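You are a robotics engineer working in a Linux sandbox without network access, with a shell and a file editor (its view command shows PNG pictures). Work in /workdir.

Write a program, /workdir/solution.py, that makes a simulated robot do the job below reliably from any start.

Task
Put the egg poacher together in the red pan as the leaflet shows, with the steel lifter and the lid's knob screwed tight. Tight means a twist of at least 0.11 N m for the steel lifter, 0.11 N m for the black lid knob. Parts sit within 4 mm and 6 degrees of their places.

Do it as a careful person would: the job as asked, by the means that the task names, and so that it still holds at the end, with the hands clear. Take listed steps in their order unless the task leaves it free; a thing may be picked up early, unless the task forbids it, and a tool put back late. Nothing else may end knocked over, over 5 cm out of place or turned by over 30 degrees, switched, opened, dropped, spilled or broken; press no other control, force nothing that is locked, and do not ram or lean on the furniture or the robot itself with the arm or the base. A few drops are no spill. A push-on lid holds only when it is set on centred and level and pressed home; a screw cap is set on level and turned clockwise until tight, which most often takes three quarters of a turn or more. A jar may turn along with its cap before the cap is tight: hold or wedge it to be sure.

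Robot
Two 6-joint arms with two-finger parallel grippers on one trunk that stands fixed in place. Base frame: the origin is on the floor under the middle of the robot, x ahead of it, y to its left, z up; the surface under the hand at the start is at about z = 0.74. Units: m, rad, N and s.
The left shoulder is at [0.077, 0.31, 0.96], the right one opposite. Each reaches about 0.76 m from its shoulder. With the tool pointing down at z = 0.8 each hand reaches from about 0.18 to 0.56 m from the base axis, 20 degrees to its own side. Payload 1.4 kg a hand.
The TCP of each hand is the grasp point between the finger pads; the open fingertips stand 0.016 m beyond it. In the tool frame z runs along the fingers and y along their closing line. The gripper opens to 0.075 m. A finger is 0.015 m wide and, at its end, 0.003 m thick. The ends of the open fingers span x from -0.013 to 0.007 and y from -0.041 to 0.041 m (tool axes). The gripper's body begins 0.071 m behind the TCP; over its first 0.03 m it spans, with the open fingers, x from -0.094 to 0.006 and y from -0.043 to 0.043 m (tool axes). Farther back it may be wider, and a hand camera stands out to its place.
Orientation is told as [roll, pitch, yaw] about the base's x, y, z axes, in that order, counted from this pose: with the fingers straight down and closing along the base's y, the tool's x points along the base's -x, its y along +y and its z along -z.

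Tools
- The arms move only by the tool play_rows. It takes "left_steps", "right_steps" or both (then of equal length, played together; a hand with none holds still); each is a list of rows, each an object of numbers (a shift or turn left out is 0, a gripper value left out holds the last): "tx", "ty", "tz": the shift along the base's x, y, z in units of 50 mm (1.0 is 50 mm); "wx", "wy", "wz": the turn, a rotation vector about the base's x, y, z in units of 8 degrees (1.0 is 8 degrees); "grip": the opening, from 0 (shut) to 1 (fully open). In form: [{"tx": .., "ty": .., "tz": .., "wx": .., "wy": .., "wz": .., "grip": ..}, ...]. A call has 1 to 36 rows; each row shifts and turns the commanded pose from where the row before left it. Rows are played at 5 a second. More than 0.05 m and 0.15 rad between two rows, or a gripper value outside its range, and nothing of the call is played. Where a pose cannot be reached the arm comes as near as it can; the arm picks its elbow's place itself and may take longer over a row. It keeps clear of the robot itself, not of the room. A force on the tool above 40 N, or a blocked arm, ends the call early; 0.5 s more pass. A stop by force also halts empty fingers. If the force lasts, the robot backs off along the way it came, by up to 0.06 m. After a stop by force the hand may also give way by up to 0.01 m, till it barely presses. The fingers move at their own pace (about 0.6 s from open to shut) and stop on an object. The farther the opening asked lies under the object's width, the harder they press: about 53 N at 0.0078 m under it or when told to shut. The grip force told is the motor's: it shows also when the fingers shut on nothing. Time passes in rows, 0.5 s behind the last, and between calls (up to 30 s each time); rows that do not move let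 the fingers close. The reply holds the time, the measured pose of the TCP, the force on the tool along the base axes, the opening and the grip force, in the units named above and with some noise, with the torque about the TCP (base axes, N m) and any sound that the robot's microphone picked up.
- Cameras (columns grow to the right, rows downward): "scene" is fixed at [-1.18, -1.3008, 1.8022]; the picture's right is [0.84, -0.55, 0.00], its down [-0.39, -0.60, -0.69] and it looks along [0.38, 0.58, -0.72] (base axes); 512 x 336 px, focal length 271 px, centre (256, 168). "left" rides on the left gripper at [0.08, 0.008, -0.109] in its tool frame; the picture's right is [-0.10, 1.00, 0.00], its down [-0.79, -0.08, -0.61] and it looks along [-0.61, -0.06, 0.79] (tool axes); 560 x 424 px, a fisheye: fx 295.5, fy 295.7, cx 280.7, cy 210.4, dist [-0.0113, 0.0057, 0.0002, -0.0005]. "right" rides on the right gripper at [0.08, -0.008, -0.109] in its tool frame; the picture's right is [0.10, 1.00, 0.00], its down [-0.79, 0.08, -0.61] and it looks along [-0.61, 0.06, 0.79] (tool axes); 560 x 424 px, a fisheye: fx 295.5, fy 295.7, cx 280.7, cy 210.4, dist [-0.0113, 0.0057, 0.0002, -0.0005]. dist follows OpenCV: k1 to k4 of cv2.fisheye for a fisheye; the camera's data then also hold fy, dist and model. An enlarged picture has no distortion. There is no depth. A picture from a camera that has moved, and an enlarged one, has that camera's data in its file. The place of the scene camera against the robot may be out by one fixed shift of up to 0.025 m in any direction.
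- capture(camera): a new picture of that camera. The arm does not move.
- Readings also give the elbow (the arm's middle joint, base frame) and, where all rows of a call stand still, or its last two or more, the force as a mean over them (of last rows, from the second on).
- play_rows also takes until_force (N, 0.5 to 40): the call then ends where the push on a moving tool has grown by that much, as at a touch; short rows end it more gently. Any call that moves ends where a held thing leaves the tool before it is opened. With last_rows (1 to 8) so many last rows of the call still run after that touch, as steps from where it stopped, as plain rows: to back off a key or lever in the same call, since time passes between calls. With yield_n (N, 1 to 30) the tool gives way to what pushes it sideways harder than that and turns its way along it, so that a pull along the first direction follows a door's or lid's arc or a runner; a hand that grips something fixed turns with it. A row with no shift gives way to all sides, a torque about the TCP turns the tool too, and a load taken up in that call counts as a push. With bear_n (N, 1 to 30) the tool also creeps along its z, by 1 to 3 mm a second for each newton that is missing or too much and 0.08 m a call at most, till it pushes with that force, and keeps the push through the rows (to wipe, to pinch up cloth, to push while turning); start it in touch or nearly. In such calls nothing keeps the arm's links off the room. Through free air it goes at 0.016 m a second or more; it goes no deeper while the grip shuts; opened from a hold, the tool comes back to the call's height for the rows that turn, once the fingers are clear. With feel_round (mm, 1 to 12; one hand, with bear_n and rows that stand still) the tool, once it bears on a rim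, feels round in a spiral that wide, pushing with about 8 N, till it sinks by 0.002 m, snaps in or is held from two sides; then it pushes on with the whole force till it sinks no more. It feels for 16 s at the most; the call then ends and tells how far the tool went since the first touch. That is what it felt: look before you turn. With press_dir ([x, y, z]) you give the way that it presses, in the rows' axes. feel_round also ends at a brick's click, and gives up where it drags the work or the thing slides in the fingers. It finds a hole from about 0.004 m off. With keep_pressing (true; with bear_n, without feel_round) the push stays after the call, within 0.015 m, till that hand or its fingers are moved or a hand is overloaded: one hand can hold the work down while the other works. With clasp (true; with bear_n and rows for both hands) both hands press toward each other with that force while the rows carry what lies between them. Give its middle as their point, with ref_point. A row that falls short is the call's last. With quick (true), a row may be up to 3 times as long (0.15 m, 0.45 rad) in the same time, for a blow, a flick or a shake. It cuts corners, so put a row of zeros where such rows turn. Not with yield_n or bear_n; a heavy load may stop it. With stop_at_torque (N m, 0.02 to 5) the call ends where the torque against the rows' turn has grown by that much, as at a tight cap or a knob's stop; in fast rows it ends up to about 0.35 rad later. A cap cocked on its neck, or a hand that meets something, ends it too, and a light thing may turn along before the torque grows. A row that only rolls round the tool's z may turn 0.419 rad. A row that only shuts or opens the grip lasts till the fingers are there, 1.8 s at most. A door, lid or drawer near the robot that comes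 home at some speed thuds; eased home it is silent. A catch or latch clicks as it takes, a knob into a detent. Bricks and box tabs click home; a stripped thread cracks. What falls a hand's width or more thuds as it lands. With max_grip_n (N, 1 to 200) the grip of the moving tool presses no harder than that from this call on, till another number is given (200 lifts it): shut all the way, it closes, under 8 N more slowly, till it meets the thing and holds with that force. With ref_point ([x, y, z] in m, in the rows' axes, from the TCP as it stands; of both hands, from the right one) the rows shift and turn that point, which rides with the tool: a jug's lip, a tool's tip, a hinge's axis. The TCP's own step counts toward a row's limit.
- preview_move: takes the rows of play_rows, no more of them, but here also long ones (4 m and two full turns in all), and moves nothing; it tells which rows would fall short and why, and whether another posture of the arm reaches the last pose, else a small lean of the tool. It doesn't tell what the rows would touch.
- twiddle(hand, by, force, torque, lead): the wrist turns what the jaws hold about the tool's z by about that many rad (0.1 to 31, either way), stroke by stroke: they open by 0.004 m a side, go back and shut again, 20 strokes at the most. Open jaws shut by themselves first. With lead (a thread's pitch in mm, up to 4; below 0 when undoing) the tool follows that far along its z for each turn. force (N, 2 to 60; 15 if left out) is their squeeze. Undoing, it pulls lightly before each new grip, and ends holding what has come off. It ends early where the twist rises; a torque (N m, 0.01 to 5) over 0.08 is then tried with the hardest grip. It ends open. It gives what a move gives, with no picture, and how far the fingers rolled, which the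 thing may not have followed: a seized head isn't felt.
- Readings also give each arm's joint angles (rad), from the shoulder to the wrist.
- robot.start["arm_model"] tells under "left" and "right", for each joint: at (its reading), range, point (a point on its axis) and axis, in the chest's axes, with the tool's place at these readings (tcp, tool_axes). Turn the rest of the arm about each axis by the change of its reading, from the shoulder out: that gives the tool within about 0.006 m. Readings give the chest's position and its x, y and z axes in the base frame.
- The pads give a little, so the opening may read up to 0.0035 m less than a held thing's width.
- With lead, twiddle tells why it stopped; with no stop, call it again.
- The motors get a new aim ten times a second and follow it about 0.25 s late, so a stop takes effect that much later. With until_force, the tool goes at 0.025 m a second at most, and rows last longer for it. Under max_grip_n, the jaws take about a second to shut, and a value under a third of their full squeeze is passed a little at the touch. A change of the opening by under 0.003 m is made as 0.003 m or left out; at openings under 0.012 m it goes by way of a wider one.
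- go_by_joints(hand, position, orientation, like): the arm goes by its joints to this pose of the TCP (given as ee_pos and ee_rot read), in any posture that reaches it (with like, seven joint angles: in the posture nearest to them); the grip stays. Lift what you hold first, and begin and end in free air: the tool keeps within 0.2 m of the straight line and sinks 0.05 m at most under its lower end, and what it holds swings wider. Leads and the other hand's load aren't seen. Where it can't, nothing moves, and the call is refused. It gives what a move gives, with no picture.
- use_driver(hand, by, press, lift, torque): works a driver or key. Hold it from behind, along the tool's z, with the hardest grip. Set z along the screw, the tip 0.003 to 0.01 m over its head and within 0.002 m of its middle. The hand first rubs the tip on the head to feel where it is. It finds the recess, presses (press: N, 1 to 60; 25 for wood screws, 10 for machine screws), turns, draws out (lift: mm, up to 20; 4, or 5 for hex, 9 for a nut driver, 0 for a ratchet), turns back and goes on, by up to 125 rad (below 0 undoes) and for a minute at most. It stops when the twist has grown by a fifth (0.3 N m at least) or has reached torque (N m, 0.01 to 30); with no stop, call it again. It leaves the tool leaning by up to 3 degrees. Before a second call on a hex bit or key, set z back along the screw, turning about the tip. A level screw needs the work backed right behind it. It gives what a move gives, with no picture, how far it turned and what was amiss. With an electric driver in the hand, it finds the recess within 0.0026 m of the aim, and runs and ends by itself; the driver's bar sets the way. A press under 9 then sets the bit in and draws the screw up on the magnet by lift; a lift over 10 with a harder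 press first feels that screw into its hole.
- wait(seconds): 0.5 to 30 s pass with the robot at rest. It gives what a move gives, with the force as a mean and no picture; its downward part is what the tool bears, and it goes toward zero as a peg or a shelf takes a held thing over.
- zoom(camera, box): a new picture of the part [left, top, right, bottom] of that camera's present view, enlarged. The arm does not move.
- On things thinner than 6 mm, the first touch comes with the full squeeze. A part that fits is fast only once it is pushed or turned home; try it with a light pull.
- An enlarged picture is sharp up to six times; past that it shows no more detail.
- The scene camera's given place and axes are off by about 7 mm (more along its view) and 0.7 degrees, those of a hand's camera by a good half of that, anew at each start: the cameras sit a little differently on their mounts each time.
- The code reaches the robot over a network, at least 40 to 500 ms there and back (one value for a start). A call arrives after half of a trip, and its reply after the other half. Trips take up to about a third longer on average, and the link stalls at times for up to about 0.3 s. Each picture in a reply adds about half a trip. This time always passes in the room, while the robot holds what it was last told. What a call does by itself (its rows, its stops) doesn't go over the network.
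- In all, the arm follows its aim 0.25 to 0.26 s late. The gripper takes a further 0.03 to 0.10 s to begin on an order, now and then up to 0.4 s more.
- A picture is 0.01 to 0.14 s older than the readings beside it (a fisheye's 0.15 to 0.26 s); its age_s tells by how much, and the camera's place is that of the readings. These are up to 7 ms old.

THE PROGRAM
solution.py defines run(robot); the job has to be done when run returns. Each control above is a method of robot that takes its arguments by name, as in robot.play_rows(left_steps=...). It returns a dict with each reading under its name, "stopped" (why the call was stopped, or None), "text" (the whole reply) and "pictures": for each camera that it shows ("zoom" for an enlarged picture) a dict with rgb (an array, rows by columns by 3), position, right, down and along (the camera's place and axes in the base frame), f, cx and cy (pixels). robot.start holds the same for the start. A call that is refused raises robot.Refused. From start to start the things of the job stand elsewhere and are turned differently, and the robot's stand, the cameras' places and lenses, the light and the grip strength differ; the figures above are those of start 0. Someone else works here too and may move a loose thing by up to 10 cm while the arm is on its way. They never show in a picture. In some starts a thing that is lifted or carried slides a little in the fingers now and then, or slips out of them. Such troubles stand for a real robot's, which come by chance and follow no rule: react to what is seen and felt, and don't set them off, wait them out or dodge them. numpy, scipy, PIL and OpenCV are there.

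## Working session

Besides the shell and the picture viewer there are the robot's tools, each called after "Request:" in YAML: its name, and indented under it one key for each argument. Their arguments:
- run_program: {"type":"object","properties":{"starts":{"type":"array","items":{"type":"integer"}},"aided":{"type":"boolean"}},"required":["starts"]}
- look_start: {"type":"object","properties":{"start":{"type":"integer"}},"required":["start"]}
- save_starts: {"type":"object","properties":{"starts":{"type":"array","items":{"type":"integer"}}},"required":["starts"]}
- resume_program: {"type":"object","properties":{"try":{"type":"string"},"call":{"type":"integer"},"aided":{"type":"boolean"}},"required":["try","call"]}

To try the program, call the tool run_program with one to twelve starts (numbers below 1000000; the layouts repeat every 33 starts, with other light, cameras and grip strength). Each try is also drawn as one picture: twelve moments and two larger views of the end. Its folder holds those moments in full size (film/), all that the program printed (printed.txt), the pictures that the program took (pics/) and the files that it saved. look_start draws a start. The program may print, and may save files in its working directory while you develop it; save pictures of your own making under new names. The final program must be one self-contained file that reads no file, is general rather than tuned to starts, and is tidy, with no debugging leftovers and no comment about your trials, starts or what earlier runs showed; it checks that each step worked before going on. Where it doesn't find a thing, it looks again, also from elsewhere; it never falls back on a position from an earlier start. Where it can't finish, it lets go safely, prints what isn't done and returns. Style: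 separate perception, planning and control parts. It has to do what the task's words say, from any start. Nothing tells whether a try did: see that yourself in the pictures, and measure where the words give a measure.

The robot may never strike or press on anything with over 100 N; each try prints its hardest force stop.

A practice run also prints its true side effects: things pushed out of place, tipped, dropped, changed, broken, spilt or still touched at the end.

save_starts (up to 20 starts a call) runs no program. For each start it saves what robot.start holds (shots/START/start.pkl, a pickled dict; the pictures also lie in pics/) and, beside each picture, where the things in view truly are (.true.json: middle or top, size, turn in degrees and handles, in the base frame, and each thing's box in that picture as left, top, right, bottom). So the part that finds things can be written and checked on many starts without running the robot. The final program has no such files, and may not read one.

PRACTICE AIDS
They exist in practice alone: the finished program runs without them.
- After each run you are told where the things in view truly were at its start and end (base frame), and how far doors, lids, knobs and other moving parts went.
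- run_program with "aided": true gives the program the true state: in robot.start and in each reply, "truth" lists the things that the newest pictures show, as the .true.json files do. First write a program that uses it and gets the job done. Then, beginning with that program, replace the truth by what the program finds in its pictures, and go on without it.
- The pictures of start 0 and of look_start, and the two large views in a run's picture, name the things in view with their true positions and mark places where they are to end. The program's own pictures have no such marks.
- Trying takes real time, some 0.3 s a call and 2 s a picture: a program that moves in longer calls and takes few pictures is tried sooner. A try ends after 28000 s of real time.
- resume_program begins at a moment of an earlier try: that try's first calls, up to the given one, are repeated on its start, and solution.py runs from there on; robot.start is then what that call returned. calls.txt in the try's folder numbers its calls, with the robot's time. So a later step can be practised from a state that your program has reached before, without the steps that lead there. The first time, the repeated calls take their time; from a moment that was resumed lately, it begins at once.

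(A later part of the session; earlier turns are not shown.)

```bash
cd /workdir && cat src/c_view.py src/d_fit.py
```

```text
# ======================================================================================
# Perception
# ======================================================================================

def sample(image, uv):
    """Bilinear samples of an image at an array of pixel positions."""
    flat = np.asarray(uv, np.float32).reshape(-1, 2)
    padded = np.zeros((len(flat) // 1024 * 1024 + 1024, 2), np.float32)
    padded[:len(flat)] = flat
    values = cv2.remap(image, padded.reshape(-1, 1024, 2), None, cv2.INTER_LINEAR)
    return values.reshape(len(padded), -1)[:len(flat)].reshape(np.shape(uv)[:-1] + image.shape[2:])


def blur(image, sigma):
    return cv2.GaussianBlur(image, (0, 0), sigma)


def squared_slopes(image):
    """The gradient of a picture's logarithm as a complex number (down, right), squared."""
    soft = np.log(blur(image, 0.8) + 20)
    return ((cv2.Sobel(soft, -1, 0, 1) + 1j * cv2.Sobel(soft, -1, 1, 0)) ** 2).mean(-1)


def edginess(image, _=None, faint=0.3):
    """Near one on an edge that is more than faint, with twice the angle of its normal as the phase."""
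    squares = squared_slopes(image)
    return squares / (abs(squares) + faint ** 2)


def given_pose(picture):
    axes = np.array([picture["right"], picture["down"], picture["along"]]).T
    return shift(picture["position"]) @ rotate(Rotation.from_matrix(axes).as_rotvec())


class View:
    """A hand camera's picture, with the true pose of the camera and what the hand hides."""

    def __init__(self, picture, model, opening):
        self.picture, self.side, self.opening = picture, model.side, opening
        self.rgb = picture["rgb"].astype(np.float32)
        self.f = picture["f"]
        self.focal = np.array([picture["f"], picture.get("fy", picture["f"])])
        self.centre = np.array([picture["cx"], picture["cy"]])
        self.lens = picture["dist"] if picture.get("model") == "fisheye" else None
        read_tool = given_pose(picture) @ inverse(model.given_mount)
        self.q = joints_for(self.side, read_tool)
        self.place(model)

    def place(self, model, pose=None):
        self.pose = model.tool(self.q) @ model.mount if pose is None else pose
        self.tool = self.pose @ inverse(model.mount)
        self.eye = self.pose[:3, 3]
        self.free = self._free_mask()

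    def edges(self):
        scale = min(1, 450 / self.f)
        edges = edginess(cv2.resize(self.rgb, None, fx=scale, fy=scale, interpolation=cv2.INTER_AREA), faint=0.13)
        edges = blur(np.dstack([edges.real, edges.imag]), scale * self.f / 300)
        return cv2.resize(edges, self.free.shape[::-1]) * self.free[..., None]

    def yellow(self):
        _, green, blue = np.moveaxis(blur(self.rgb, max(1.0, self.f / 600)) + 5, -1, 0)
        return dilate(green > 1.6 * blue, 2 * round(self.f / 220) + 1).astype(np.float32)

    def coloured_like(self, shape, uv):
        """One at the pixels that lie at or next to the colour of a shape; only the cups have a telling one."""
        return sample(self.yellow, uv) if shape is CUP else np.ones(uv.shape[:-1], np.float32)

    def discount(self, things):
        """Takes the outlines of known things out of the picture's edges."""
        for thing in things:
            points, tangents = thing.shape.outline(thing.pose, self.eye)
            dashes = self.project(points[:, None] + np.array([[-5 * MM], [5 * MM]]) * tangents[:, None])
            cv2.polylines(self.edges, np.int32(np.rint(dashes)), False, (0, 0), round(self.f / 75))

    def _bend(self, angle):
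        return 1 + np.polyval(np.r_[self.lens[::-1], 0], angle ** 2)

    def project(self, points, pose=None):
        pose = self.pose if pose is None else pose
        local = (points - pose[:3, 3]) @ pose[:3, :3]
        if self.lens is None:
            scale = 1 / np.maximum(local[..., 2], 1e-4)
        else:
            radius = np.hypot(local[..., 0], local[..., 1]) + 1e-12
            angle = np.arctan2(radius, local[..., 2])
            scale = angle * self._bend(angle) / radius
        return self.centre + self.focal * local[..., :2] * scale[..., None]

    def local_rays(self, uv):
        xy = (uv - self.centre) / self.focal
        if self.lens is None:
            return unit(np.concatenate([xy, np.ones_like(xy[..., :1])], -1))
        bent = angle = np.linalg.norm(xy, axis=-1, keepdims=True)
        for _ in range(4):
            angle = bent / self._bend(angle)
        return np.concatenate([unit(xy) * np.sin(angle), np.cos(angle)], -1)

    def edge_pixels(self, points, tangents, pose=None):
        """Where an outline's points fall in the picture, and its normals there."""
        uv = self.project(points, pose)
        along = unit(self.project(points + 1e-4 * tangents, pose) - uv)
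        return uv, along[..., ::-1] * [-1, 1]

    def hide(self, mask, points):
        """Clears the picture of a convex body in a mask."""
        hull = cv2.convexHull(np.int32(np.clip(self.project(points), -3000, 3000)))
        cv2.fillConvexPoly(mask, hull, 0)

    def _free_mask(self):
        mask = np.ones(self.rgb.shape[:2], np.uint8)
        for hull in hand_hulls(self.opening):
            self.hide(mask, transform(self.tool, hull))
        if self.lens is not None:
            rows, columns = np.indices(mask.shape)
            mask[np.hypot(columns - self.centre[0], rows - self.centre[1]) > 1.04 * self.f] = 0
        size = 2 * int(max(2, self.f / 250)) + 1
        return cv2.erode(mask, np.ones((size, size)), borderValue=0).astype(np.float32)

    def sees(self, points):
        return sample(self.free, self.project(points)) > 0.99


def level_grid(step, x_range, y_range):
    """The points of a map on the floor, with x along its rows and y along its columns."""
    x, y = np.meshgrid(np.arange(*x_range, step), np.arange(*y_range, step), indexing="ij")
    return np.stack([x, y, np.zeros_like(x)], -1)


def top_view(view, grid, hiders=()):
    """The picture laid onto a level grid, and where it is valid."""
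    uv, free = view.project(grid), view.free.copy()
    for thing in hiders:
        view.hide(free, transform(thing.pose, thing.shape.sparse))
    return sample(view.rgb, uv), (sample(free, uv) > 0.99) & (length(grid - view.eye) < 0.55)


def erode(mask, size):
    return cv2.erode(mask.astype(np.uint8), np.ones((size, size))) > 0


def dilate(mask, size):
    return ~erode(~mask, size)


def reddish(image, _=None):
    red, green, blue = np.moveaxis(blur(image, 1.2), -1, 0)
    return (red > 1.5 * green) & (green < 1.5 * blue) & (blue < 1.8 * green)


def yellowish(image, _=None):
    red, green, blue = np.moveaxis(blur(image, 1.2), -1, 0)
    return (green > 1.7 * blue) & (red > 0.9 * green) & (red < 1.55 * green)


def wooden(image, _=None):
    red, green, blue = np.moveaxis(blur(image, 1.2), -1, 0)
    return (red > 1.15 * blue + 4) & (red < 1.45 * green) & (green < 1.65 * blue)


def balance(views):
    """Takes the colour cast out of one camera's pictures of the table, by their two main tints: wood and grey."""
    grid = level_grid(8 * MM, (0.0, 0.9), (-0.8, 0.8)) + TABLE_Z * Z
    logs = np.log(np.vstack([image[valid] for image, valid in (top_view(view, grid) for view in views)]) + 1)
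    tints = logs - logs[:, 1:2]
    between = tints.mean(0)
    for _ in range(6):
        warm = (tints - between) @ (1, 0, -1) > 0
        between = (np.median(tints[warm], 0) + np.median(tints[~warm], 0)) / 2
    for view in views:
        view.rgb *= (1.08, 1, 0.89) / np.exp(between)


def strongest_edges(profile, offsets):
    """The offset and height of the peak in each row of edge strengths."""
    best = np.clip(profile.argmax(1), 1, len(offsets) - 2)
    before, peak, after = (profile[np.arange(len(best)), best + k] for k in (-1, 0, 1))
    fraction = 0.5 * (after - before) / np.maximum(2 * peak - before - after, 1e-9)
    return offsets[best] + np.clip(fraction, -1, 1) * (offsets[1] - offsets[0]), peak


def best_of(scored, count):
    return [item for _, item in sorted(scored, key=lambda entry: -entry[0])[:count]]


def jacobian(function, x, step=1e-5):
    value = function(x)
    return np.stack([(function(x + step * e) - value) / step for e in np.eye(len(x))], -1)


# ---- Calibration: the readings are some degrees off, anew at each start ---------------

def finger_edges(views, model):
    """Finds the open fingers' outline in the mean of one camera's pictures.

    Returns the outline's points in the tool frame, their pixels and the normals there.
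    """
    half = 500 * views[0].opening
    lines = (((-8.7, 0, 14), (-35.05, 0, -25)), ((7.7, 5.3, -6), (7.7, 1.73, 14)),
             ((7.7, 17.8, -40), (7.7, 6.16, -12)))
    points, tangents = [], []
    for sign, (a, b) in itertools.product((1, -1), lines):
        a, b = ((np.array(p) + [0, half, 0]) * [1, sign, 1] * MM for p in (a, b))
        points += list(np.linspace(a, b, 14)[1:-1])
        tangents += [unit(b - a) * sign] * 12
    points, tangents, view = np.array(points), np.array(tangents), views[0]
    grey = np.mean([v.rgb for v in views], axis=(0, 3))
    soft = blur(np.log(grey + 10), 1.5)
    _, normals = view.edge_pixels(points, tangents, model.mount)
    steps, best = np.arange(-16, 17), []
    for z in steps:
        uv = view.project(points - lattice(steps, steps, [z])[:, None] * MM, model.mount)
        contrast = np.clip(sample(soft, uv + 2 * normals) - sample(soft, uv - 2 * normals), -0.3, 0.3).mean(1)
        best.append((contrast.max(), uv[contrast.argmax()].copy()))
    uv = best_of(best, 1)[0]
    offsets = np.arange(-4, 4.1, 0.5)
    line = uv[:, None] + offsets[:, None] * normals[:, None]
    sharp = blur(grey, 0.8)
    rise = sample(sharp, line + normals[:, None]) - sample(sharp, line - normals[:, None])
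    return points, uv + strongest_edges(rise, offsets)[0][:, None] * normals, normals


def grain_features(view):
    """SIFT features of the table's wood grain: their places, descriptors and rays."""
    step = 1.25 * MM
    grid = level_grid(step, (0.14, 0.9), view.eye[1] + np.array([-0.45, 0.45])) + TABLE_Z * Z
    image, valid = top_view(view, grid)
    mask = erode(valid & wooden(image), 7)
    grey, weight = image.mean(-1), mask.astype(np.float32)
    grain = blur(grey, 0.7) * (blur(weight, 8) + 1e-6) / (blur(grey * weight, 8) + 1e-3) - 1
    grain = np.clip(128 + 700 * grain * weight, 0, 255).astype(np.uint8)
    sift = cv2.SIFT_create(1500, contrastThreshold=0.01)
    found = {k.pt: k for k in sift.detect(grain, erode(mask, 5).astype(np.uint8))}
    keys, descriptors = sift.compute(grain, [cv2.KeyPoint(*k.pt, k.size, 0) for k in found.values()])
    places = grid[0, 0] + np.array([(k.pt[1], k.pt[0], 0) for k in keys]).reshape(-1, 3) * step
    return places[:, :2], descriptors, view.local_rays(view.project(places))


def grain_matches(views):
    """Spots of the table seen in two pictures: the pictures' numbers and the two rays."""
    features, numbers, rays = [grain_features(v) for v in views], [], []
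    for i, j in itertools.combinations(range(len(views)), 2):
        (xy_i, sift_i, rays_i), (xy_j, sift_j, rays_j) = features[i], features[j]
        if min(len(xy_i), len(xy_j)) < 20:
            continue
        pairs = np.array([(a.queryIdx, a.trainIdx) for a, b in cv2.BFMatcher().knnMatch(sift_i, sift_j, 2)
                          if a.distance < 0.8 * b.distance], int).reshape(-1, 2)
        pairs = pairs[np.linalg.norm(xy_i[pairs[:, 0]] - xy_j[pairs[:, 1]], axis=1) < 0.12]
        if len(pairs) < 12:
            continue
        _, agree = cv2.findHomography(xy_i[pairs[:, 0]], xy_j[pairs[:, 1]], cv2.RANSAC, 1.5 * MM)
        pairs = pairs[agree[:, 0] > 0]
        if len(pairs) >= 12:
            for a, b in pairs[::1 + len(pairs) // 80]:
                numbers.append((i, j))
                rays.append((rays_i[a], rays_j[b]))
    return np.array(numbers, int).reshape(-1, 2), np.array(rays).reshape(-1, 2, 3)


def calibrate(views, models):
    """Fits each arm's joint offsets and camera mount, and each picture's pose.

    The wood grain has to agree between all pictures, and the fingers have to lie where the
    camera sees them. Returns the new arm models and the median misfit on the table.
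    """
    numbers, rays = grain_matches(views)
    own = {s: [i for i, v in enumerate(views) if v.side == s] for s in SIDES}
    fingers = {s: finger_edges([views[i] for i in own[s]], models[s]) for s in SIDES}
    play = np.repeat([0.6 * MM, 0.1 * DEG], 3)
    poses, joints = np.array([v.pose for v in views]), np.array([v.q for v in views])
    errors, count = np.array([models[s].errors for s in SIDES]), len(views)
    size = 6 * count + errors.size

    def spots(step):
        moved = nudged(poses, step)[numbers]
        world = np.einsum("nkij,nkj->nki", moved[..., :3, :3], rays)
        return moved[..., :2, 3] + world[..., :2] * (TABLE_Z - moved[..., 2:3, 3]) / world[..., 2:]

    def arm_misfit(side, error):
        model = ArmModel(side, models[side].given_mount, error)
        points, uv, normals = fingers[side]
        outline = ((views[own[side][0]].project(points, model.mount) - uv) * normals).sum(1)
        cameras = difference(poses[own[side]], model.tool(joints[own[side]]) @ model.mount)
        return np.r_[(cameras / play).ravel(), (error - model.USUAL) / model.SPREAD, outline / 0.3]

    for tolerance in np.geomspace(40 * MM, 0.8 * MM, 14).tolist() + [0.8 * MM] * 4:
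        gaps = -np.diff(spots(np.zeros(6)), axis=1)[:, 0]
        weight = 1 / (1.5 * MM) / np.sqrt(1 + (gaps ** 2).sum(1) / tolerance ** 2)
        slopes = jacobian(spots, np.zeros(6)) * np.array([1, -1])[:, None, None] * weight[:, None, None, None]
        rows = np.broadcast_to(2 * np.arange(len(gaps))[:, None, None, None] + np.arange(2)[:, None], slopes.shape)
        columns = np.broadcast_to(6 * numbers[:, :, None, None] + np.arange(6), slopes.shape)
        table = sparse.csr_matrix((slopes.ravel(), (rows.ravel(), columns.ravel())), (gaps.size, size))
        normal, pull = (table.T @ table).toarray(), table.T @ (gaps * weight[:, None]).ravel()
        for k, side in enumerate(SIDES):
            misfit = arm_misfit(side, errors[k])
            block = np.zeros((len(misfit), size))
            block[:, 6 * count + 15 * k:][:, :15] = jacobian(lambda e: arm_misfit(side, e), errors[k])
            for row, i in enumerate(own[side]):
                block[6 * row:6 * row + 6, 6 * i:6 * i + 6] = np.diag(1 / play)
            trust, edge = np.ones(len(misfit)), slice(-len(fingers[side][0]), None)
            trust[edge] /= 1 + (misfit[edge] * 0.5 * MM / tolerance) ** 2
            normal, pull = normal + block.T * trust @ block, pull + block.T * trust @ misfit
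        step = -np.linalg.solve(normal, pull)
        poses = nudged(poses, step[:6 * count].reshape(-1, 6))
        errors = errors + step[6 * count:].reshape(2, -1)
    fitted = {s: ArmModel(s, models[s].given_mount, e) for s, e in zip(SIDES, errors)}
    for view, pose in zip(views, poses):
        view.place(fitted[view.side], pose)
    return fitted, np.median(np.linalg.norm(gaps, axis=1)) if len(gaps) > 200 else np.inf


# ---- Fitting a shape's outline to the edges in pictures ------------------------------

def _softened(view, level):
    return blur(view.rgb, 1.4 ** level)


def softened(view, sigma):
    return _softened(view, round(np.log(max(sigma, 0.7)) / np.log(1.4)))


def edges_near(view, shape, points, tangents, reach):
    """Searches a picture across an outline, up to the reach to either side.

    Returns the directions of search, and for each point the offsets and the worth (0 to 1)
    of its best edges.
    """
    across = unit(np.cross(tangents, points - view.eye))
    pixel = np.median(length(points - view.eye)) / view.f
    step = max(reach / 16, 0.7 * pixel)
    count = int(max(4, reach / step)) + 2
    offsets = np.arange(-count, count + 1) * step
    uv = view.project(points)
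    normal = (view.project(points + step * across) - uv) / step
    along = unit(normal)[:, ::-1] * [-1, 1] * (2 * step / pixel)
    strips = uv[:, None] + offsets[:, None] * normal[:, None] + np.multiply.outer([-1, 0, 1], along)[:, :, None]
    colour = sample(softened(view, 0.8 * step / pixel), strips)
    mean = colour.mean(0)
    strength = length(mean[:, 2:] - mean[:, :-2]) - 0.4 * length(colour[2] - colour[0])[:, 1:-1]
    before, here, after = strength[:, :-2], strength[:, 1:-1], strength[:, 2:]
    contrast = np.maximum(here, 0) / (length(mean[:, 2:-2]) + 60)
    worth = contrast ** 2 / (contrast ** 2 + 0.025 ** 2) * (here > before) * (here >= after)
    worth *= view.coloured_like(shape, strips[1, :, 2:-2])
    places = offsets[2:-2] + 0.5 * step * (after - before) / np.maximum(2 * here - before - after, 1e-6)
    best = np.argsort(-worth, axis=1)[:, :4]
    return across, np.take_along_axis(places, best, 1), np.take_along_axis(worth, best, 1), step


def alignment(view, shape, points, tangents):
    """How well the picture's contours run along an outline at each point, however faint they are: -1 to 1."""
    uv, normals = view.edge_pixels(points, tangents)
    step = max(0.2 * MM * view.f / np.median(length(points - view.eye)), 1.0)
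    along, across = step * lattice(range(-4, 5), range(-2, 3)).T[..., None, None]
    patches = sample(softened(view, step), uv + across * normals + along * normals[:, ::-1] * [-1, 1])
    slopes = np.gradient(np.log(patches.reshape(9, 5, -1, 3) + 20), axis=(0, 1))
    lengthwise, crosswise = ((slope[1:-1, 1:-1] ** 2).mean((0, 1, 3)) for slope in slopes)
    return (crosswise - lengthwise) / (crosswise + lengthwise + 0.005 ** 2) * view.coloured_like(shape, uv)


class Evidence:
    """The edges near a shape's outline in some pictures, as a function of a small step of its pose."""

    def __init__(self, shape, pose, views, reach, others=(), marks_only=False):
        self.shape, self.centre, self.count, self.sights, found = shape, shape.centre(pose), 0, [], []
        for view in views:
            points, tangents = shape.outline(pose, view.eye, marks_only)
            seen = view.sees(points)
            for other in others:
                if other.shape.may_hide(other.pose, self.centre, shape.radius, view.eye):
                    seen &= ~other.shape.hides(other.pose, points, view.eye)
            if seen.sum() >= 8:
                across, places, worth, step = edges_near(view, shape, points[seen], tangents[seen], reach)
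                slopes = np.c_[across, np.cross(points[seen] - self.centre, across)]
                slack = np.hypot(1.3 * step, (0.15 if len(views) == 1 else 0.6) * MM)
                found.append((slopes / slack, places / slack, worth))
                self.count += len(worth)
                self.sights.append((view, points[seen], tangents[seen]))
        found = found or [(np.zeros((1, 6)), np.zeros((1, 4)), np.zeros((1, 4)))]
        self.slopes, self.places, self.worth = (np.vstack(column) for column in zip(*found))

    def matches(self, steps, stride=1):
        misses = np.float32(self.places[::stride]) - np.float32(steps @ self.slopes[::stride].T)[..., None]
        return np.float32(self.worth[::stride]) * np.exp(-0.5 * misses ** 2)

    def score(self, steps, stride=1):
        return self.matches(steps, stride).max(-1).mean(-1)

    def verdict(self, step):
        """The share of the outline that is found, by its edges and by its direction; less where little is in sight."""
        aligned = sum(alignment(view, self.shape, transform(self.motion(step), points), tangents).sum()
                      for view, points, tangents in self.sights)
        return (self.score(step) * self.count + aligned) / 2 / (self.count + 10)

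    def motion(self, step):
        return shift(self.centre + step[:3]) @ rotate(step[3:]) @ shift(-self.centre)

    def surplus(self, steps):
        """How many more of the outline's points are found than by chance."""
        return (self.score(steps) - 0.3) * self.count

    def search(self, spread):
        """The best step among random ones, drawn ever closer round the best."""
        random, centre, width = np.random.default_rng(0), np.zeros(6), spread
        for _ in range(4):
            steps = np.r_[[centre], centre + width * random.normal(size=(400, 6))]
            merit = self.score(steps, 1 + len(self.slopes) // 200) - 0.004 * ((steps / spread) ** 2).sum(1)
            centre, width = steps[merit.argmax()], 0.55 * width
        return centre

    def refine(self, step, offset, spread):
        """Weighted least squares from a step, held by a prior from which the pose is already offset."""
        rows = np.arange(len(self.slopes))
        for _ in range(6):
            matches = self.matches(step)
            best = matches.argmax(1)
            weighted = self.slopes.T * matches[rows, best] * 40 / len(rows)
            step = np.linalg.solve(weighted @ self.slopes + np.diag(spread ** -2.0),
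                                   weighted @ self.places[rows, best] - offset / spread ** 2)
        return step


def fit(shape, pose, views, spread, others=(), reaches=(12 * MM, 4 * MM, 1.5 * MM)):
    """The pose near a given one that best lays the shape's outline on the pictures' edges.

    The spread tells how far off the given pose may be. Returns the pose and its score.
    """
    total = np.zeros(6)
    for reach in reaches:
        evidence = Evidence(shape, pose, views, reach, others)
        limit = np.repeat([0.4 * reach, 0.4 * reach / shape.radius], 3)
        step = evidence.refine(evidence.search(np.minimum(spread, limit)), total, spread)
        pose, total = evidence.motion(step) @ pose, total + step
    return pose, evidence.verdict(step)
```

```bash
cd /workdir && cat src/e_find.py src/e_world.py
```

```text
# ---- Finding things on the table -----------------------------------------------------

MAP_STEP = 2 * MM
MAP = level_grid(MAP_STEP, (0.0, 0.9), (-0.7, 0.84))


def map_cells(points):
    """The rows and columns of the map under these points."""
    cells = np.rint((points[..., :2] - MAP[0, 0, :2]) / MAP_STEP).astype(int)
    return tuple(np.moveaxis(np.clip(cells, 0, np.array(MAP.shape[:2]) - 1), -1, 0))


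def pooled(views, z, feature, hiders=(), area=None, kind=np.float32):
    """A map of a feature of the pictures on the level z, within an area: its mean over those that see each spot."""
    total, count = np.zeros(MAP.shape[:2], kind), np.full(MAP.shape[:2], 0.5, np.float32)
    for view in views:
        window = tuple(slice(*ends) for ends in map_cells(view.eye + np.array([[-0.45], [0.45]])))
        image, valid = top_view(view, MAP[window] + z * Z, hiders)
        valid = erode(valid, 5) & (True if area is None else area[window])
        total[window] += feature(image, valid) * valid
        count[window] += valid
    return total / count


def busyness(image, valid):
    """Large where edges of several directions lie close together, as on a small thing."""
    squares = squared_slopes(image) * valid
    edges = squares / np.sqrt(abs(squares) + 0.1)
    return blur(abs(edges), 4) - np.hypot(blur(edges.real, 4), blur(edges.imag, 4))


def peaks(response, count, spacing):
    """The cells of the highest local maxima of a map."""
    cells = np.argwhere((response == ndimage.maximum_filter(response, int(spacing / MAP_STEP))) & (response > 0))
    return cells[np.argsort(-response[tuple(cells.T)])[:count]]


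def trace_guesses(shape, views, height, levels, yaws, allowed):
    """Upright poses at which the edges on the table match those that a large thing has at one height."""
    points, tangents = shape.outline(np.eye(4), 3 * Z)
    level = (abs(points[:, 2] - height) < 2 * MM) & (abs(tangents[:, 2]) < 0.1)
    guesses = []
    for z in levels:
        edges = fft.fft2(pooled(views, z + height, edginess, kind=np.complex64))
        best, best_yaw = np.zeros((2, *MAP.shape[:2]), np.float32)
        for yaw in yaws:
            trace = np.zeros(MAP.shape[:2], np.complex64)
            cells = np.rint(transform(spin(Z, yaw), points[level])[:, :2] / MAP_STEP).astype(int)
            trace[tuple(cells.T)] = -np.exp(2j * (heading(tangents[level]) + yaw))
            response = blur(fft.ifft2(edges * fft.fft2(trace).conj()).real, 1)
            best_yaw[response > best] = yaw
            best = np.maximum(best, response)
        guesses += [shift(MAP[i, j] + z * Z) @ spin(Z, best_yaw[i, j]) for i, j in peaks(best * allowed, 3, 0.05)]
    return guesses


def views_of(shape, pose, views, others, count=5):
    """The nearest views that show a thing's middle."""
    if len(views) == 1:
        return views
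    centre = shape.centre(pose)[None]
    showing = [view for view in views if shape.large and view.sees(transform(pose, shape.sparse)).mean() > 0.4
               or view.sees(centre)[0] and not any(o.shape.hides(o.pose, centre, view.eye)[0] for o in others)]
    return sorted(showing, key=lambda view: length(view.eye - centre[0]))[:count]


def scan(shape, pose, views, offsets, count=2, spacing=5 * MM):
    """The few offsets of a pose at which a thing's outline best runs along the pictures' edges: merits and poses."""
    merits, found = np.zeros(len(offsets)), []
    for view in views:
        points, tangents = (array[::1 + len(array) // 50] for array in shape.outline(pose, view.eye))
        _, normals = view.edge_pixels(points, tangents)
        doubled = np.c_[normals[:, 1] ** 2 - normals[:, 0] ** 2, 2 * normals.prod(1)]
        uv = view.project(points + offsets[:, None])
        merits += ((sample(view.edges, uv) * doubled).sum(-1) * view.coloured_like(shape, uv)).mean(-1)
    for _ in range(count):
        best = offsets[merits.argmax()]
        found.append((merits.max(), shift(best) @ pose))
        merits[length((offsets - best)[:, :2]) <= spacing] = -np.inf
    return found


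def spot_guesses(shape, spot, views):
    """The poses at rest near a spot, or a board's height above it, that best match the pictures' edges."""
    steps, guesses = np.arange(-20, 21, 2), []
    offsets, turns = lattice(steps, steps, (0, 5, 10)) * MM, 19.5 if len(views) > 1 else 29.5
    for lean in shape.tilts:
        poses = shape.resting(spot, spin(Z, around(1 + int(turns * np.sin(lean)))) @ spin(Y, lean))
        found = [entry for pose in poses for entry in scan(shape, pose, views, offsets)]
        guesses += best_of(found, 1 + len(found) // (3 + 4 * len(views)) * 2)
    return guesses


def leanings(spacing, steepest):
    """Turns that lean an axis in all directions, about evenly spaced; the arguments are in degrees."""
    leans = np.arange(0, steepest + 1, spacing) * DEG
    return np.concatenate([spin(Z, around(1 + int(360 * np.sin(lean) / spacing))) @ spin(Y, lean) for lean in leans])


def lean_guesses(shape, centre):
    """The poses of a thing that leans anyhow with its middle about at a point."""
    middles = raised(shift(centre), np.array([[-10], [-2], [6]]) * MM)
    return np.concatenate(middles @ leanings(20, 180) @ shift(-shape.middle))


def fall_guesses(shape, spot, heights, views):
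    """Poses that match the pictures' edges, of a thing that leans anyhow on whatever is round a spot, in groups."""
    steps, found, groups = np.arange(-84, 85, 4 if shape.large else 3), [], []
    offsets = lattice(steps, steps, [0]) * MM
    heights, (rows, columns) = cv2.dilate(heights, np.ones((3, 3))), map_cells(spot + offsets)
    for pose in shape.resting(spot, leanings(5, 40) if shape.large else leanings(22.5, 180)):
        points = transform(pose, shape.sparse[::7])
        across = np.rint((points - spot)[:, :2] / MAP_STEP).astype(int)
        cells = (rows[:, None] + across[:, 0]) * MAP.shape[1] + columns[:, None] + across[:, 1]
        offsets[:, 2] = (heights.take(cells, mode="clip") - points[:, 2]).max(1) - 1 * MM
        found += scan(shape, pose, views, offsets, 5, 12 * MM)
    poses = np.array(best_of(found, len(found)))
    while len(poses) and len(groups) < (5 if shape in SCREWS else 2):
        near = length((shape.centre(poses) - shape.centre(poses[0]))[:, :2]) < shape.radius
        groups.append(poses[near][:8 if shape in SCREWS else 20])
        poses = poses[~near]
    return groups


def slide_guesses(shape, pose, tool):
    """The poses that a held thing may have slid or swung to between the fingers."""
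    slides = lattice(np.arange(-6, 7) * (7.5 if shape.large else 15) * DEG, np.arange(2 if shape.large else 4) * 6 * MM)
    pads = tool @ shift(PAD)
    return list(shift(np.outer(-slides[:, 1], Z)) @ pads @ spin(Y, slides[:, 0]) @ inverse(pads) @ pose)


def best_spin(shape, pose, views, others, limit):
    """The pose turned about its own axis, within a limit, if its marks are clearly better found so."""
    options, fine = [], np.arange(-2, 3) * 1.2 * DEG
    for angle in wrap(np.arange(0, shape.period, 6 * DEG), shape.period) if shape.marks and limit else ():
        if abs(angle) <= limit:
            evidence = Evidence(shape, pose @ spin(Z, angle), views, 8 * MM, others, marks_only=True)
            surplus = evidence.surplus(np.outer(fine, np.r_[0, 0, 0, axis_of(pose)]))
            options.append((surplus.max(), angle + fine[surplus.argmax()]) if angle else (surplus.max() + 4, 0.0))
    return pose @ spin(Z, best_of(options, 1)[0]) if options else pose


def has_room(shape, pose, others):
    """Whether a pose is neither just that of another thing of the same shape, nor a screw's in the wall of a cup."""
    if shape in SCREWS:
        core = transform(pose, np.outer((8, 17, 26), Z) * MM)[:, None]
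        return all(length(transform(cup.pose, CUP.sparse) - core).min() > 4 * MM for cup in others if cup.shape is CUP)
    return all(length(other.centre - shape.centre(pose)) > 11 * MM for other in others if other.shape is shape)


def best_fit(shape, guesses, views, others, spin_limit=np.pi):
    """The best pose that comes of several rough guesses and has room among the other things, and its score."""
    spread, rough, fine = np.repeat([5 * MM, min(12 * DEG, 8 * MM / shape.radius)], 3), [], []
    for pose in guesses:
        pose, score = fit(shape, pose, views_of(shape, pose, views, others), spread, others, (8 * MM, 4 * MM))
        rough += [(score, pose)] * has_room(shape, pose, others)
    tried = []
    for pose in best_of(rough, 3):
        if not any(apart(pose, p) < 4 * MM and axis_of(pose) @ axis_of(p) > 0.99 for p in tried):
            tried.append(pose)
            showing = views_of(shape, pose, views, others)
            pose = best_spin(shape, pose, showing, others, spin_limit)
            pose, score = fit(shape, pose, showing, spread, others, (4 * MM, 2 * MM))
            fine += [(pose, score)] * has_room(shape, pose, others)
    return max(fine, key=lambda entry: entry[1], default=(None, 0))


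# ---- What is known of the table ------------------------------------------------------

# Scores of a fit: enough for a thing that is only passed, for one that is where it was expected, and for any.
GLIMPSED, SEEN_WELL, SURE = 0.35, 0.45, 0.6

# How far a thing may be from its expected pose: along x, y and z, and turned about them.
ROUGHLY = np.repeat([5 * MM, 6 * DEG], 3)
AT_REST = np.array([3 * MM, 3 * MM, 1.2 * MM, 1 * DEG, 1 * DEG, 3 * DEG])
HELD = np.repeat([1 * MM, 1.5 * DEG], 3)


@dataclass(eq=False)
class Thing:
    shape: Shape
    pose: np.ndarray = None  # None while it isn't found
    former: np.ndarray = None  # where it was before it got lost
    candidates: list = field(default_factory=list)  # poses that need a closer look
    suspect: bool = False  # whether a close look has failed to show it at its pose

    @property
    def centre(self):
        return self.shape.centre(self.pose)


def shadow(points, margin=0.0):
    """The cells of the map under a convex body."""
    mask = np.zeros(MAP.shape[:2], np.uint8)
    cv2.fillConvexPoly(mask, cv2.convexHull(np.int32(np.stack(map_cells(points)[::-1], -1))), 1)
    return dilate(mask > 0, 1 + 2 * int(margin / MAP_STEP))


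def piled(heights, points):
    """A map of heights with some points added."""
    heights = heights.copy()
    np.maximum.at(heights, map_cells(points), points[:, 2])
    return heights


def cloud_of(thing):
    return transform(thing.pose, thing.shape.cloud)


def spun_like(shape, pose, reference):
    """Among the poses at which a thing looks the same, the one nearest to a reference."""
    turn = yaw_of(inverse(pose) @ reference)
    return pose @ spin(Z, turn - wrap(turn, shape.period) if shape.period else turn)


class World:
    """The things of the job and the ground that they lie on."""

    def __init__(self):
        self.pan, self.leaflet, self.plate, self.lid, self.knob, self.lifter = (
            Thing(shape) for shape in (PAN, LEAFLET, PLATE, LID, KNOB, LIFTER))
        self.boards, self.cups = [Thing(BOARD) for _ in range(2)], [Thing(CUP) for _ in range(4)]
        self.things = [self.pan, self.leaflet, *self.boards, self.plate, self.lid, *self.cups, self.knob, self.lifter]
        self.assembly = {self.pan: np.eye(4)}  # what is put together so far, with its pose in the pan's frame
        self.table = self.cloth = self.rack = np.zeros(MAP.shape[:2], bool)

    def known(self, *but):
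        return [t for t in self.things if t.pose is not None and t.shape is not BOARD and t not in but]

    def loose(self, *but):
        """The things that may be moved, each by itself."""
        return [t for t in self.things if t.shape not in (BOARD, LEAFLET) and t not in but
                and (t is self.pan or t not in self.assembly)]

    def on_pan(self, thing):
        """Whether a loose thing lies in the pan or on top of it."""
        return length((cloud_of(thing) - self.pan.centre)[:, :2]).min() < 75 * MM

    def mount(self, thing, pose):
        self.assembly[thing], thing.pose = inverse(self.pan.pose) @ pose, pose

    def lose(self, thing, former):
        thing.former = former
        for member in self.assembly if thing is self.pan else [thing]:
            member.pose = None

    def move(self, thing, pose):
        """Notes a thing's pose. What is put together moves as one, but the plate may turn in the pan."""
        if thing not in self.assembly:
            thing.pose = pose
            return
        pan = levelled(pose) if thing is self.pan else shift(place_of(pose) - place_of(thing.pose)) @ self.pan.pose
        turn = spin(Z, yaw_of(pose) - yaw_of(thing.pose) if thing is self.plate else 0.0)
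        for member, local in self.assembly.items():
            self.assembly[member] = local if member is self.pan else turn @ local
            member.pose = pan @ self.assembly[member]

    def ground(self):
        """The height of the table and the boards, over the map."""
        ground = np.full(MAP.shape[:2], TABLE_Z, np.float32)
        for board in self.boards:
            if board.pose is not None:
                ground[shadow(cloud_of(board))] = TABLE_Z + 10 * MM
        return ground

    def heights(self, *but):
        """The height of everything but some things, over the map."""
        heights = self.ground() + 9 * MM * self.rack + 45 * MM * self.cloth
        return functools.reduce(piled, map(cloud_of, self.known(*but)), heights)

    def looks(self, thing, views):
        """The shape that a thing shows in some views.

        The rims of the cups that are in count as part of the plate. So they do of the pan,
        in place of its handles, unless both of those are in sight to tell how it is turned.
        """
        rims = [Lathe(CUP_RIM, 5, inverse(thing.pose) @ cup.pose) for cup in self.cups
                if cup in self.assembly and thing in (self.pan, self.plate)]
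        if thing is self.pan and not any(view.sees(transform(thing.pose, HANDLES)).all() for view in views):
            return Shape(PAN.name, PAN.solids[:1] + rims)
        return Shape(PLATE.name, PLATE.solids + rims) if rims and thing is self.plate else thing.shape

    def fit(self, thing, views, spread, pose=None):
        """The thing's pose near where it is expected, and the score of that."""
        limit = np.minimum(spread, np.repeat([1, 2 * spread[0] / thing.shape.radius], 3))
        reaches, pose = np.geomspace(2.4 * spread[0], 1.5 * MM, 3), thing.pose if pose is None else pose
        return fit(self.looks(thing, views), pose, views, limit, self.known(thing), reaches)

    def grounded(self, shape, pose, eye):
        """The pose of a screw, whose distance is hard to see, slid along the line of sight onto the ground.

        One that lies well above the ground stays there, as it may lie on something else.
        """
        points, ray, ground = transform(pose, shape.cloud), shape.centre(pose) - eye, self.ground()
        gap, surely = ((points[:, 2] - level[map_cells(points)]).min()
                       for level in (ground, cv2.erode(ground, np.ones((7, 7)))))
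        gap = gap if abs(gap) < 8 * MM else min(surely, 0)
        return shift(-ray / ray[2] * gap) @ pose if shape in SCREWS else pose

    def measure(self, thing, view, spread):
        """A thing's pose in one picture and its score: the expected pose refined, unless another is clearly better."""
        shape, others = self.looks(thing, [view]), self.known(thing)
        expected = self.grounded(thing.shape, thing.pose, view.eye) if spread is AT_REST else thing.pose
        fits = [self.fit(thing, [view], spread, expected)]
        if shape in SCREWS and fits[0][1] < SURE + 0.1:  # shadows and gleams beside its edges mislead a coarse search
            starts = shift(lattice((0, 3, -3), (0, 3, -3), [0]) * MM) @ expected
            fits += [fit(shape, start, [view], spread, others, (2.5 * MM, 1.5 * MM)) for start in starts]
        pose, score = max(fits, key=lambda entry: entry[1])
        limit = 0 if spread is HELD else np.pi if thing.shape is CUP else 45 * DEG
        guesses = [best_spin(shape, expected, [view], others, limit)]
        if spread is HELD and score < SURE:
            guesses = slide_guesses(thing.shape, thing.pose, view.tool)
        other, rival = best_fit(shape, guesses, [view], others, limit)
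        if rival > score + 0.03 + 8 / (len(shape.outline(pose, view.eye)[0]) + 1):
            other = spun_like(thing.shape, other, thing.pose)
            return self.grounded(thing.shape, other, view.eye) if spread is AT_REST else other, rival
        return pose, score

    def map_all(self, views):
        """Finds the table's top by its wood, cloth by its red checks, and all things."""
        wood = erode(pooled(views, TABLE_Z, wooden) > 0.45, 7)
        labels, _ = ndimage.label(wood)
        sizes = np.bincount(labels.ravel())[labels]
        self.table = shadow(MAP[wood & (sizes * MAP_STEP ** 2 > 0.012)])
        for thing in self.things[:2]:
            self.search(thing, views)
        red = pooled(views, TABLE_Z + 0.015, reddish, self.known()) > 0.2
        for thing in self.things[2:6]:
            self.search(thing, views)
        self.cloth = dilate(red, 29) & self.table
        for thing in self.things[:6]:
            if thing.pose is not None:
                self.cloth &= ~shadow(cloud_of(thing), 0.04 * (thing in self.things[:2]))
        for thing in self.things[6:]:
            self.search(thing, views)
        if self.plate.pose is not None:
            self.rack = shadow(cloud_of(self.plate))

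    def free_for(self, shape):
        """The cells of the map at which the middle of a thing may lie."""
        free = dilate(self.table, 31) & ~self.cloth
        for other in self.things:
            if other.pose is not None and (other.shape is not BOARD or shape is BOARD):
                free &= ~shadow(cloud_of(other), 0.1 * (shape is BOARD))
        return free

    def discount(self, thing, views):
        """Takes the edges of all other things out of some views, with the shadows inside the loose cups."""
        others = [other for other in self.things if other.pose is not None and other is not thing]
        for view in views:
            view.discount([other for other in others if apart(other.pose, view.pose) < 0.3 + other.shape.radius])
            for cup in others:
                if cup.shape is CUP and thing.shape in SCREWS and cup not in self.assembly:
                    view.hide(view.edges, transform(cup.pose, CUP.sparse))

    def guesses(self, thing, views):
        """Rough poses at which a thing may lie, in groups by their spot, and how much each spot stands out."""
        shape, free, grounds = thing.shape, self.free_for(thing.shape), TABLE_Z + np.array([0, 10, 20]) * MM
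        traces = {PAN: (RIM, grounds[:1], [0], free),
                  LEAFLET: (0, grounds[:1], np.arange(-30, 30, 1.5) * DEG, erode(self.table, 61)),
                  BOARD: (10 * MM, grounds[:1], np.arange(-45, 45, 2) * DEG, free),
                  PLATE: (PLATE_TOP, grounds, np.arange(0, 90, 10) * DEG, free),
                  LID: (10 * MM, grounds[:2], [0], free)}
        if thing.former is not None:
            yield [thing.former], 1
            self.discount(thing, views)
        if shape in traces:
            yield trace_guesses(shape, views, *traces[shape]), 1
        else:
            feature, count, area = (yellowish, 2, None) if shape is CUP else (busyness, 9, self.table & ~self.cloth)
            response = blur(pooled(views, TABLE_Z + shape.middle[2] + 2 * MM, feature, self.known(), area), 4) * free
            for i, j in peaks(response, count, 0.04):
                spot = MAP[i, j] + TABLE_Z * Z
                showing = views_of(shape, shape.resting(spot, np.eye(4)), views, self.known())
                yield spot_guesses(shape, spot, showing), response[i, j] / response.max()
        if thing.former is not None and thing is not self.pan:
            spot, showing = shape.centre(thing.former), views_of(shape, thing.former, views, (), count=8)
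            if shape is CUP and self.plate in self.assembly:
                yield self.plate.pose @ CUP_SEATS, 1
            for group in fall_guesses(shape, np.r_[spot[:2], TABLE_Z + 0.03], self.heights(self.leaflet), showing):
                yield group, 1

    def search(self, thing, views):
        """Looks for a thing where it was and all over the table; unless it is sure, the candidates are kept."""
        found = []
        for guesses, weight in self.guesses(thing, views):
            pose, score = best_fit(thing.shape, guesses, views, self.known())
            found += [(score + 0.2 * weight, pose)] * int(score > 0.18)
            if score > SURE + 0.1:
                break
        sure = SURE + (0.3 if thing.shape is CUP and thing.former is not None else 0.15)  # a fallen cup leans anyhow
        thing.candidates = [] if any(merit > sure for merit, _ in found) else best_of(found, 9)
        for pose in best_of(found, 1):
            keeps_turn = thing is self.pan and thing.former is not None
            self.move(thing, spun_like(PAN, pose, thing.former) if keeps_turn else pose)
        return max([merit for merit, _ in found], default=0)

    def refind(self, thing, view):
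        """Finds how a part lies that is about where it was thought, from an enlarged picture."""
        shape, guesses = thing.shape, [thing.pose]
        if shape.large:
            guesses += list(shift(np.outer([-0.01, 0.01], unit(thing.centre - view.eye))) @ thing.pose)
        elif self.fit(thing, [view], ROUGHLY)[1] < SURE + (0.15 if shape is CUP else 0.06):
            level = cloud_of(thing)[:, 2].min() - 5 * MM
            spot = np.r_[thing.centre[:2], level if level > TABLE_Z + 10 * MM else TABLE_Z]
            self.discount(thing, [view])
            guesses += spot_guesses(shape, spot, [view])
        pose, score = best_fit(shape, guesses, [view], self.known(thing))
        if score < SURE and (shape is CUP or shape in SCREWS and self.on_pan(thing)):
            other, rival = best_fit(shape, lean_guesses(shape, thing.centre), [view], self.known(thing))
            if rival > SURE:
                pose, score = other, rival
            elif shape is CUP:
                return 0  # a cup that is there shows clearly
        if score >= SEEN_WELL:
            self.move(thing, spun_like(shape, pose, thing.pose))
            self.move(thing, self.measure(thing, view, AT_REST)[0])
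        return score if has_room(shape, thing.pose, self.known(thing)) else 0

    def update(self, views, *but):
        """Checks that the loose things are where they were, and looks for those that aren't."""
        missing, doubtful = [thing for thing in self.loose(*but) if thing.pose is None], []
        for thing in missing:
            self.search(thing, views)
        for thing in self.loose(*but, *missing):
            showing = views_of(thing.shape, thing.pose, views, self.known(thing))
            pose, score = self.fit(thing, showing, ROUGHLY)
            if score > SURE:
                self.move(thing, pose)
            elif len(showing) > 1 or thing.suspect:
                doubtful.append(thing)
            thing.suspect = False
        for thing in doubtful:
            self.lose(thing, thing.pose)
        for thing in self.loose(*but):
            if thing in doubtful or doubtful and thing.pose is None:
                self.search(thing, views)

    def doubted(self, view, *but):
        """The loose things near the hand that a view ought to show, but doesn't."""
        doubted = []
        for thing in self.loose(*but):
            if thing.pose is not None and apart(thing.pose, view.tool) < 0.13 + thing.shape.radius:
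                points, _ = thing.shape.outline(thing.pose, view.eye)
                hidden = [other.shape.hides(other.pose, points, view.eye) for other in self.known(thing)]
                if (view.sees(points) & ~np.any(hidden, 0)).mean() > 0.6 and self.fit(thing, [view], ROUGHLY)[1] < 0.4:
                    doubted.append(thing)
        return doubted
```

```bash
cd /workdir && rm -rf src_old11 && cp -r src src_old11 && cat src/*.py > solution.py && python3 -c "import runpy; runpy.run_path('solution.py')" && wc -l solution.py && grep -nE "open\(|pickle|truth|import os" solution.py; awk 'length>120' solution.py | wc -l
```

```text
2472 solution.py
0
```

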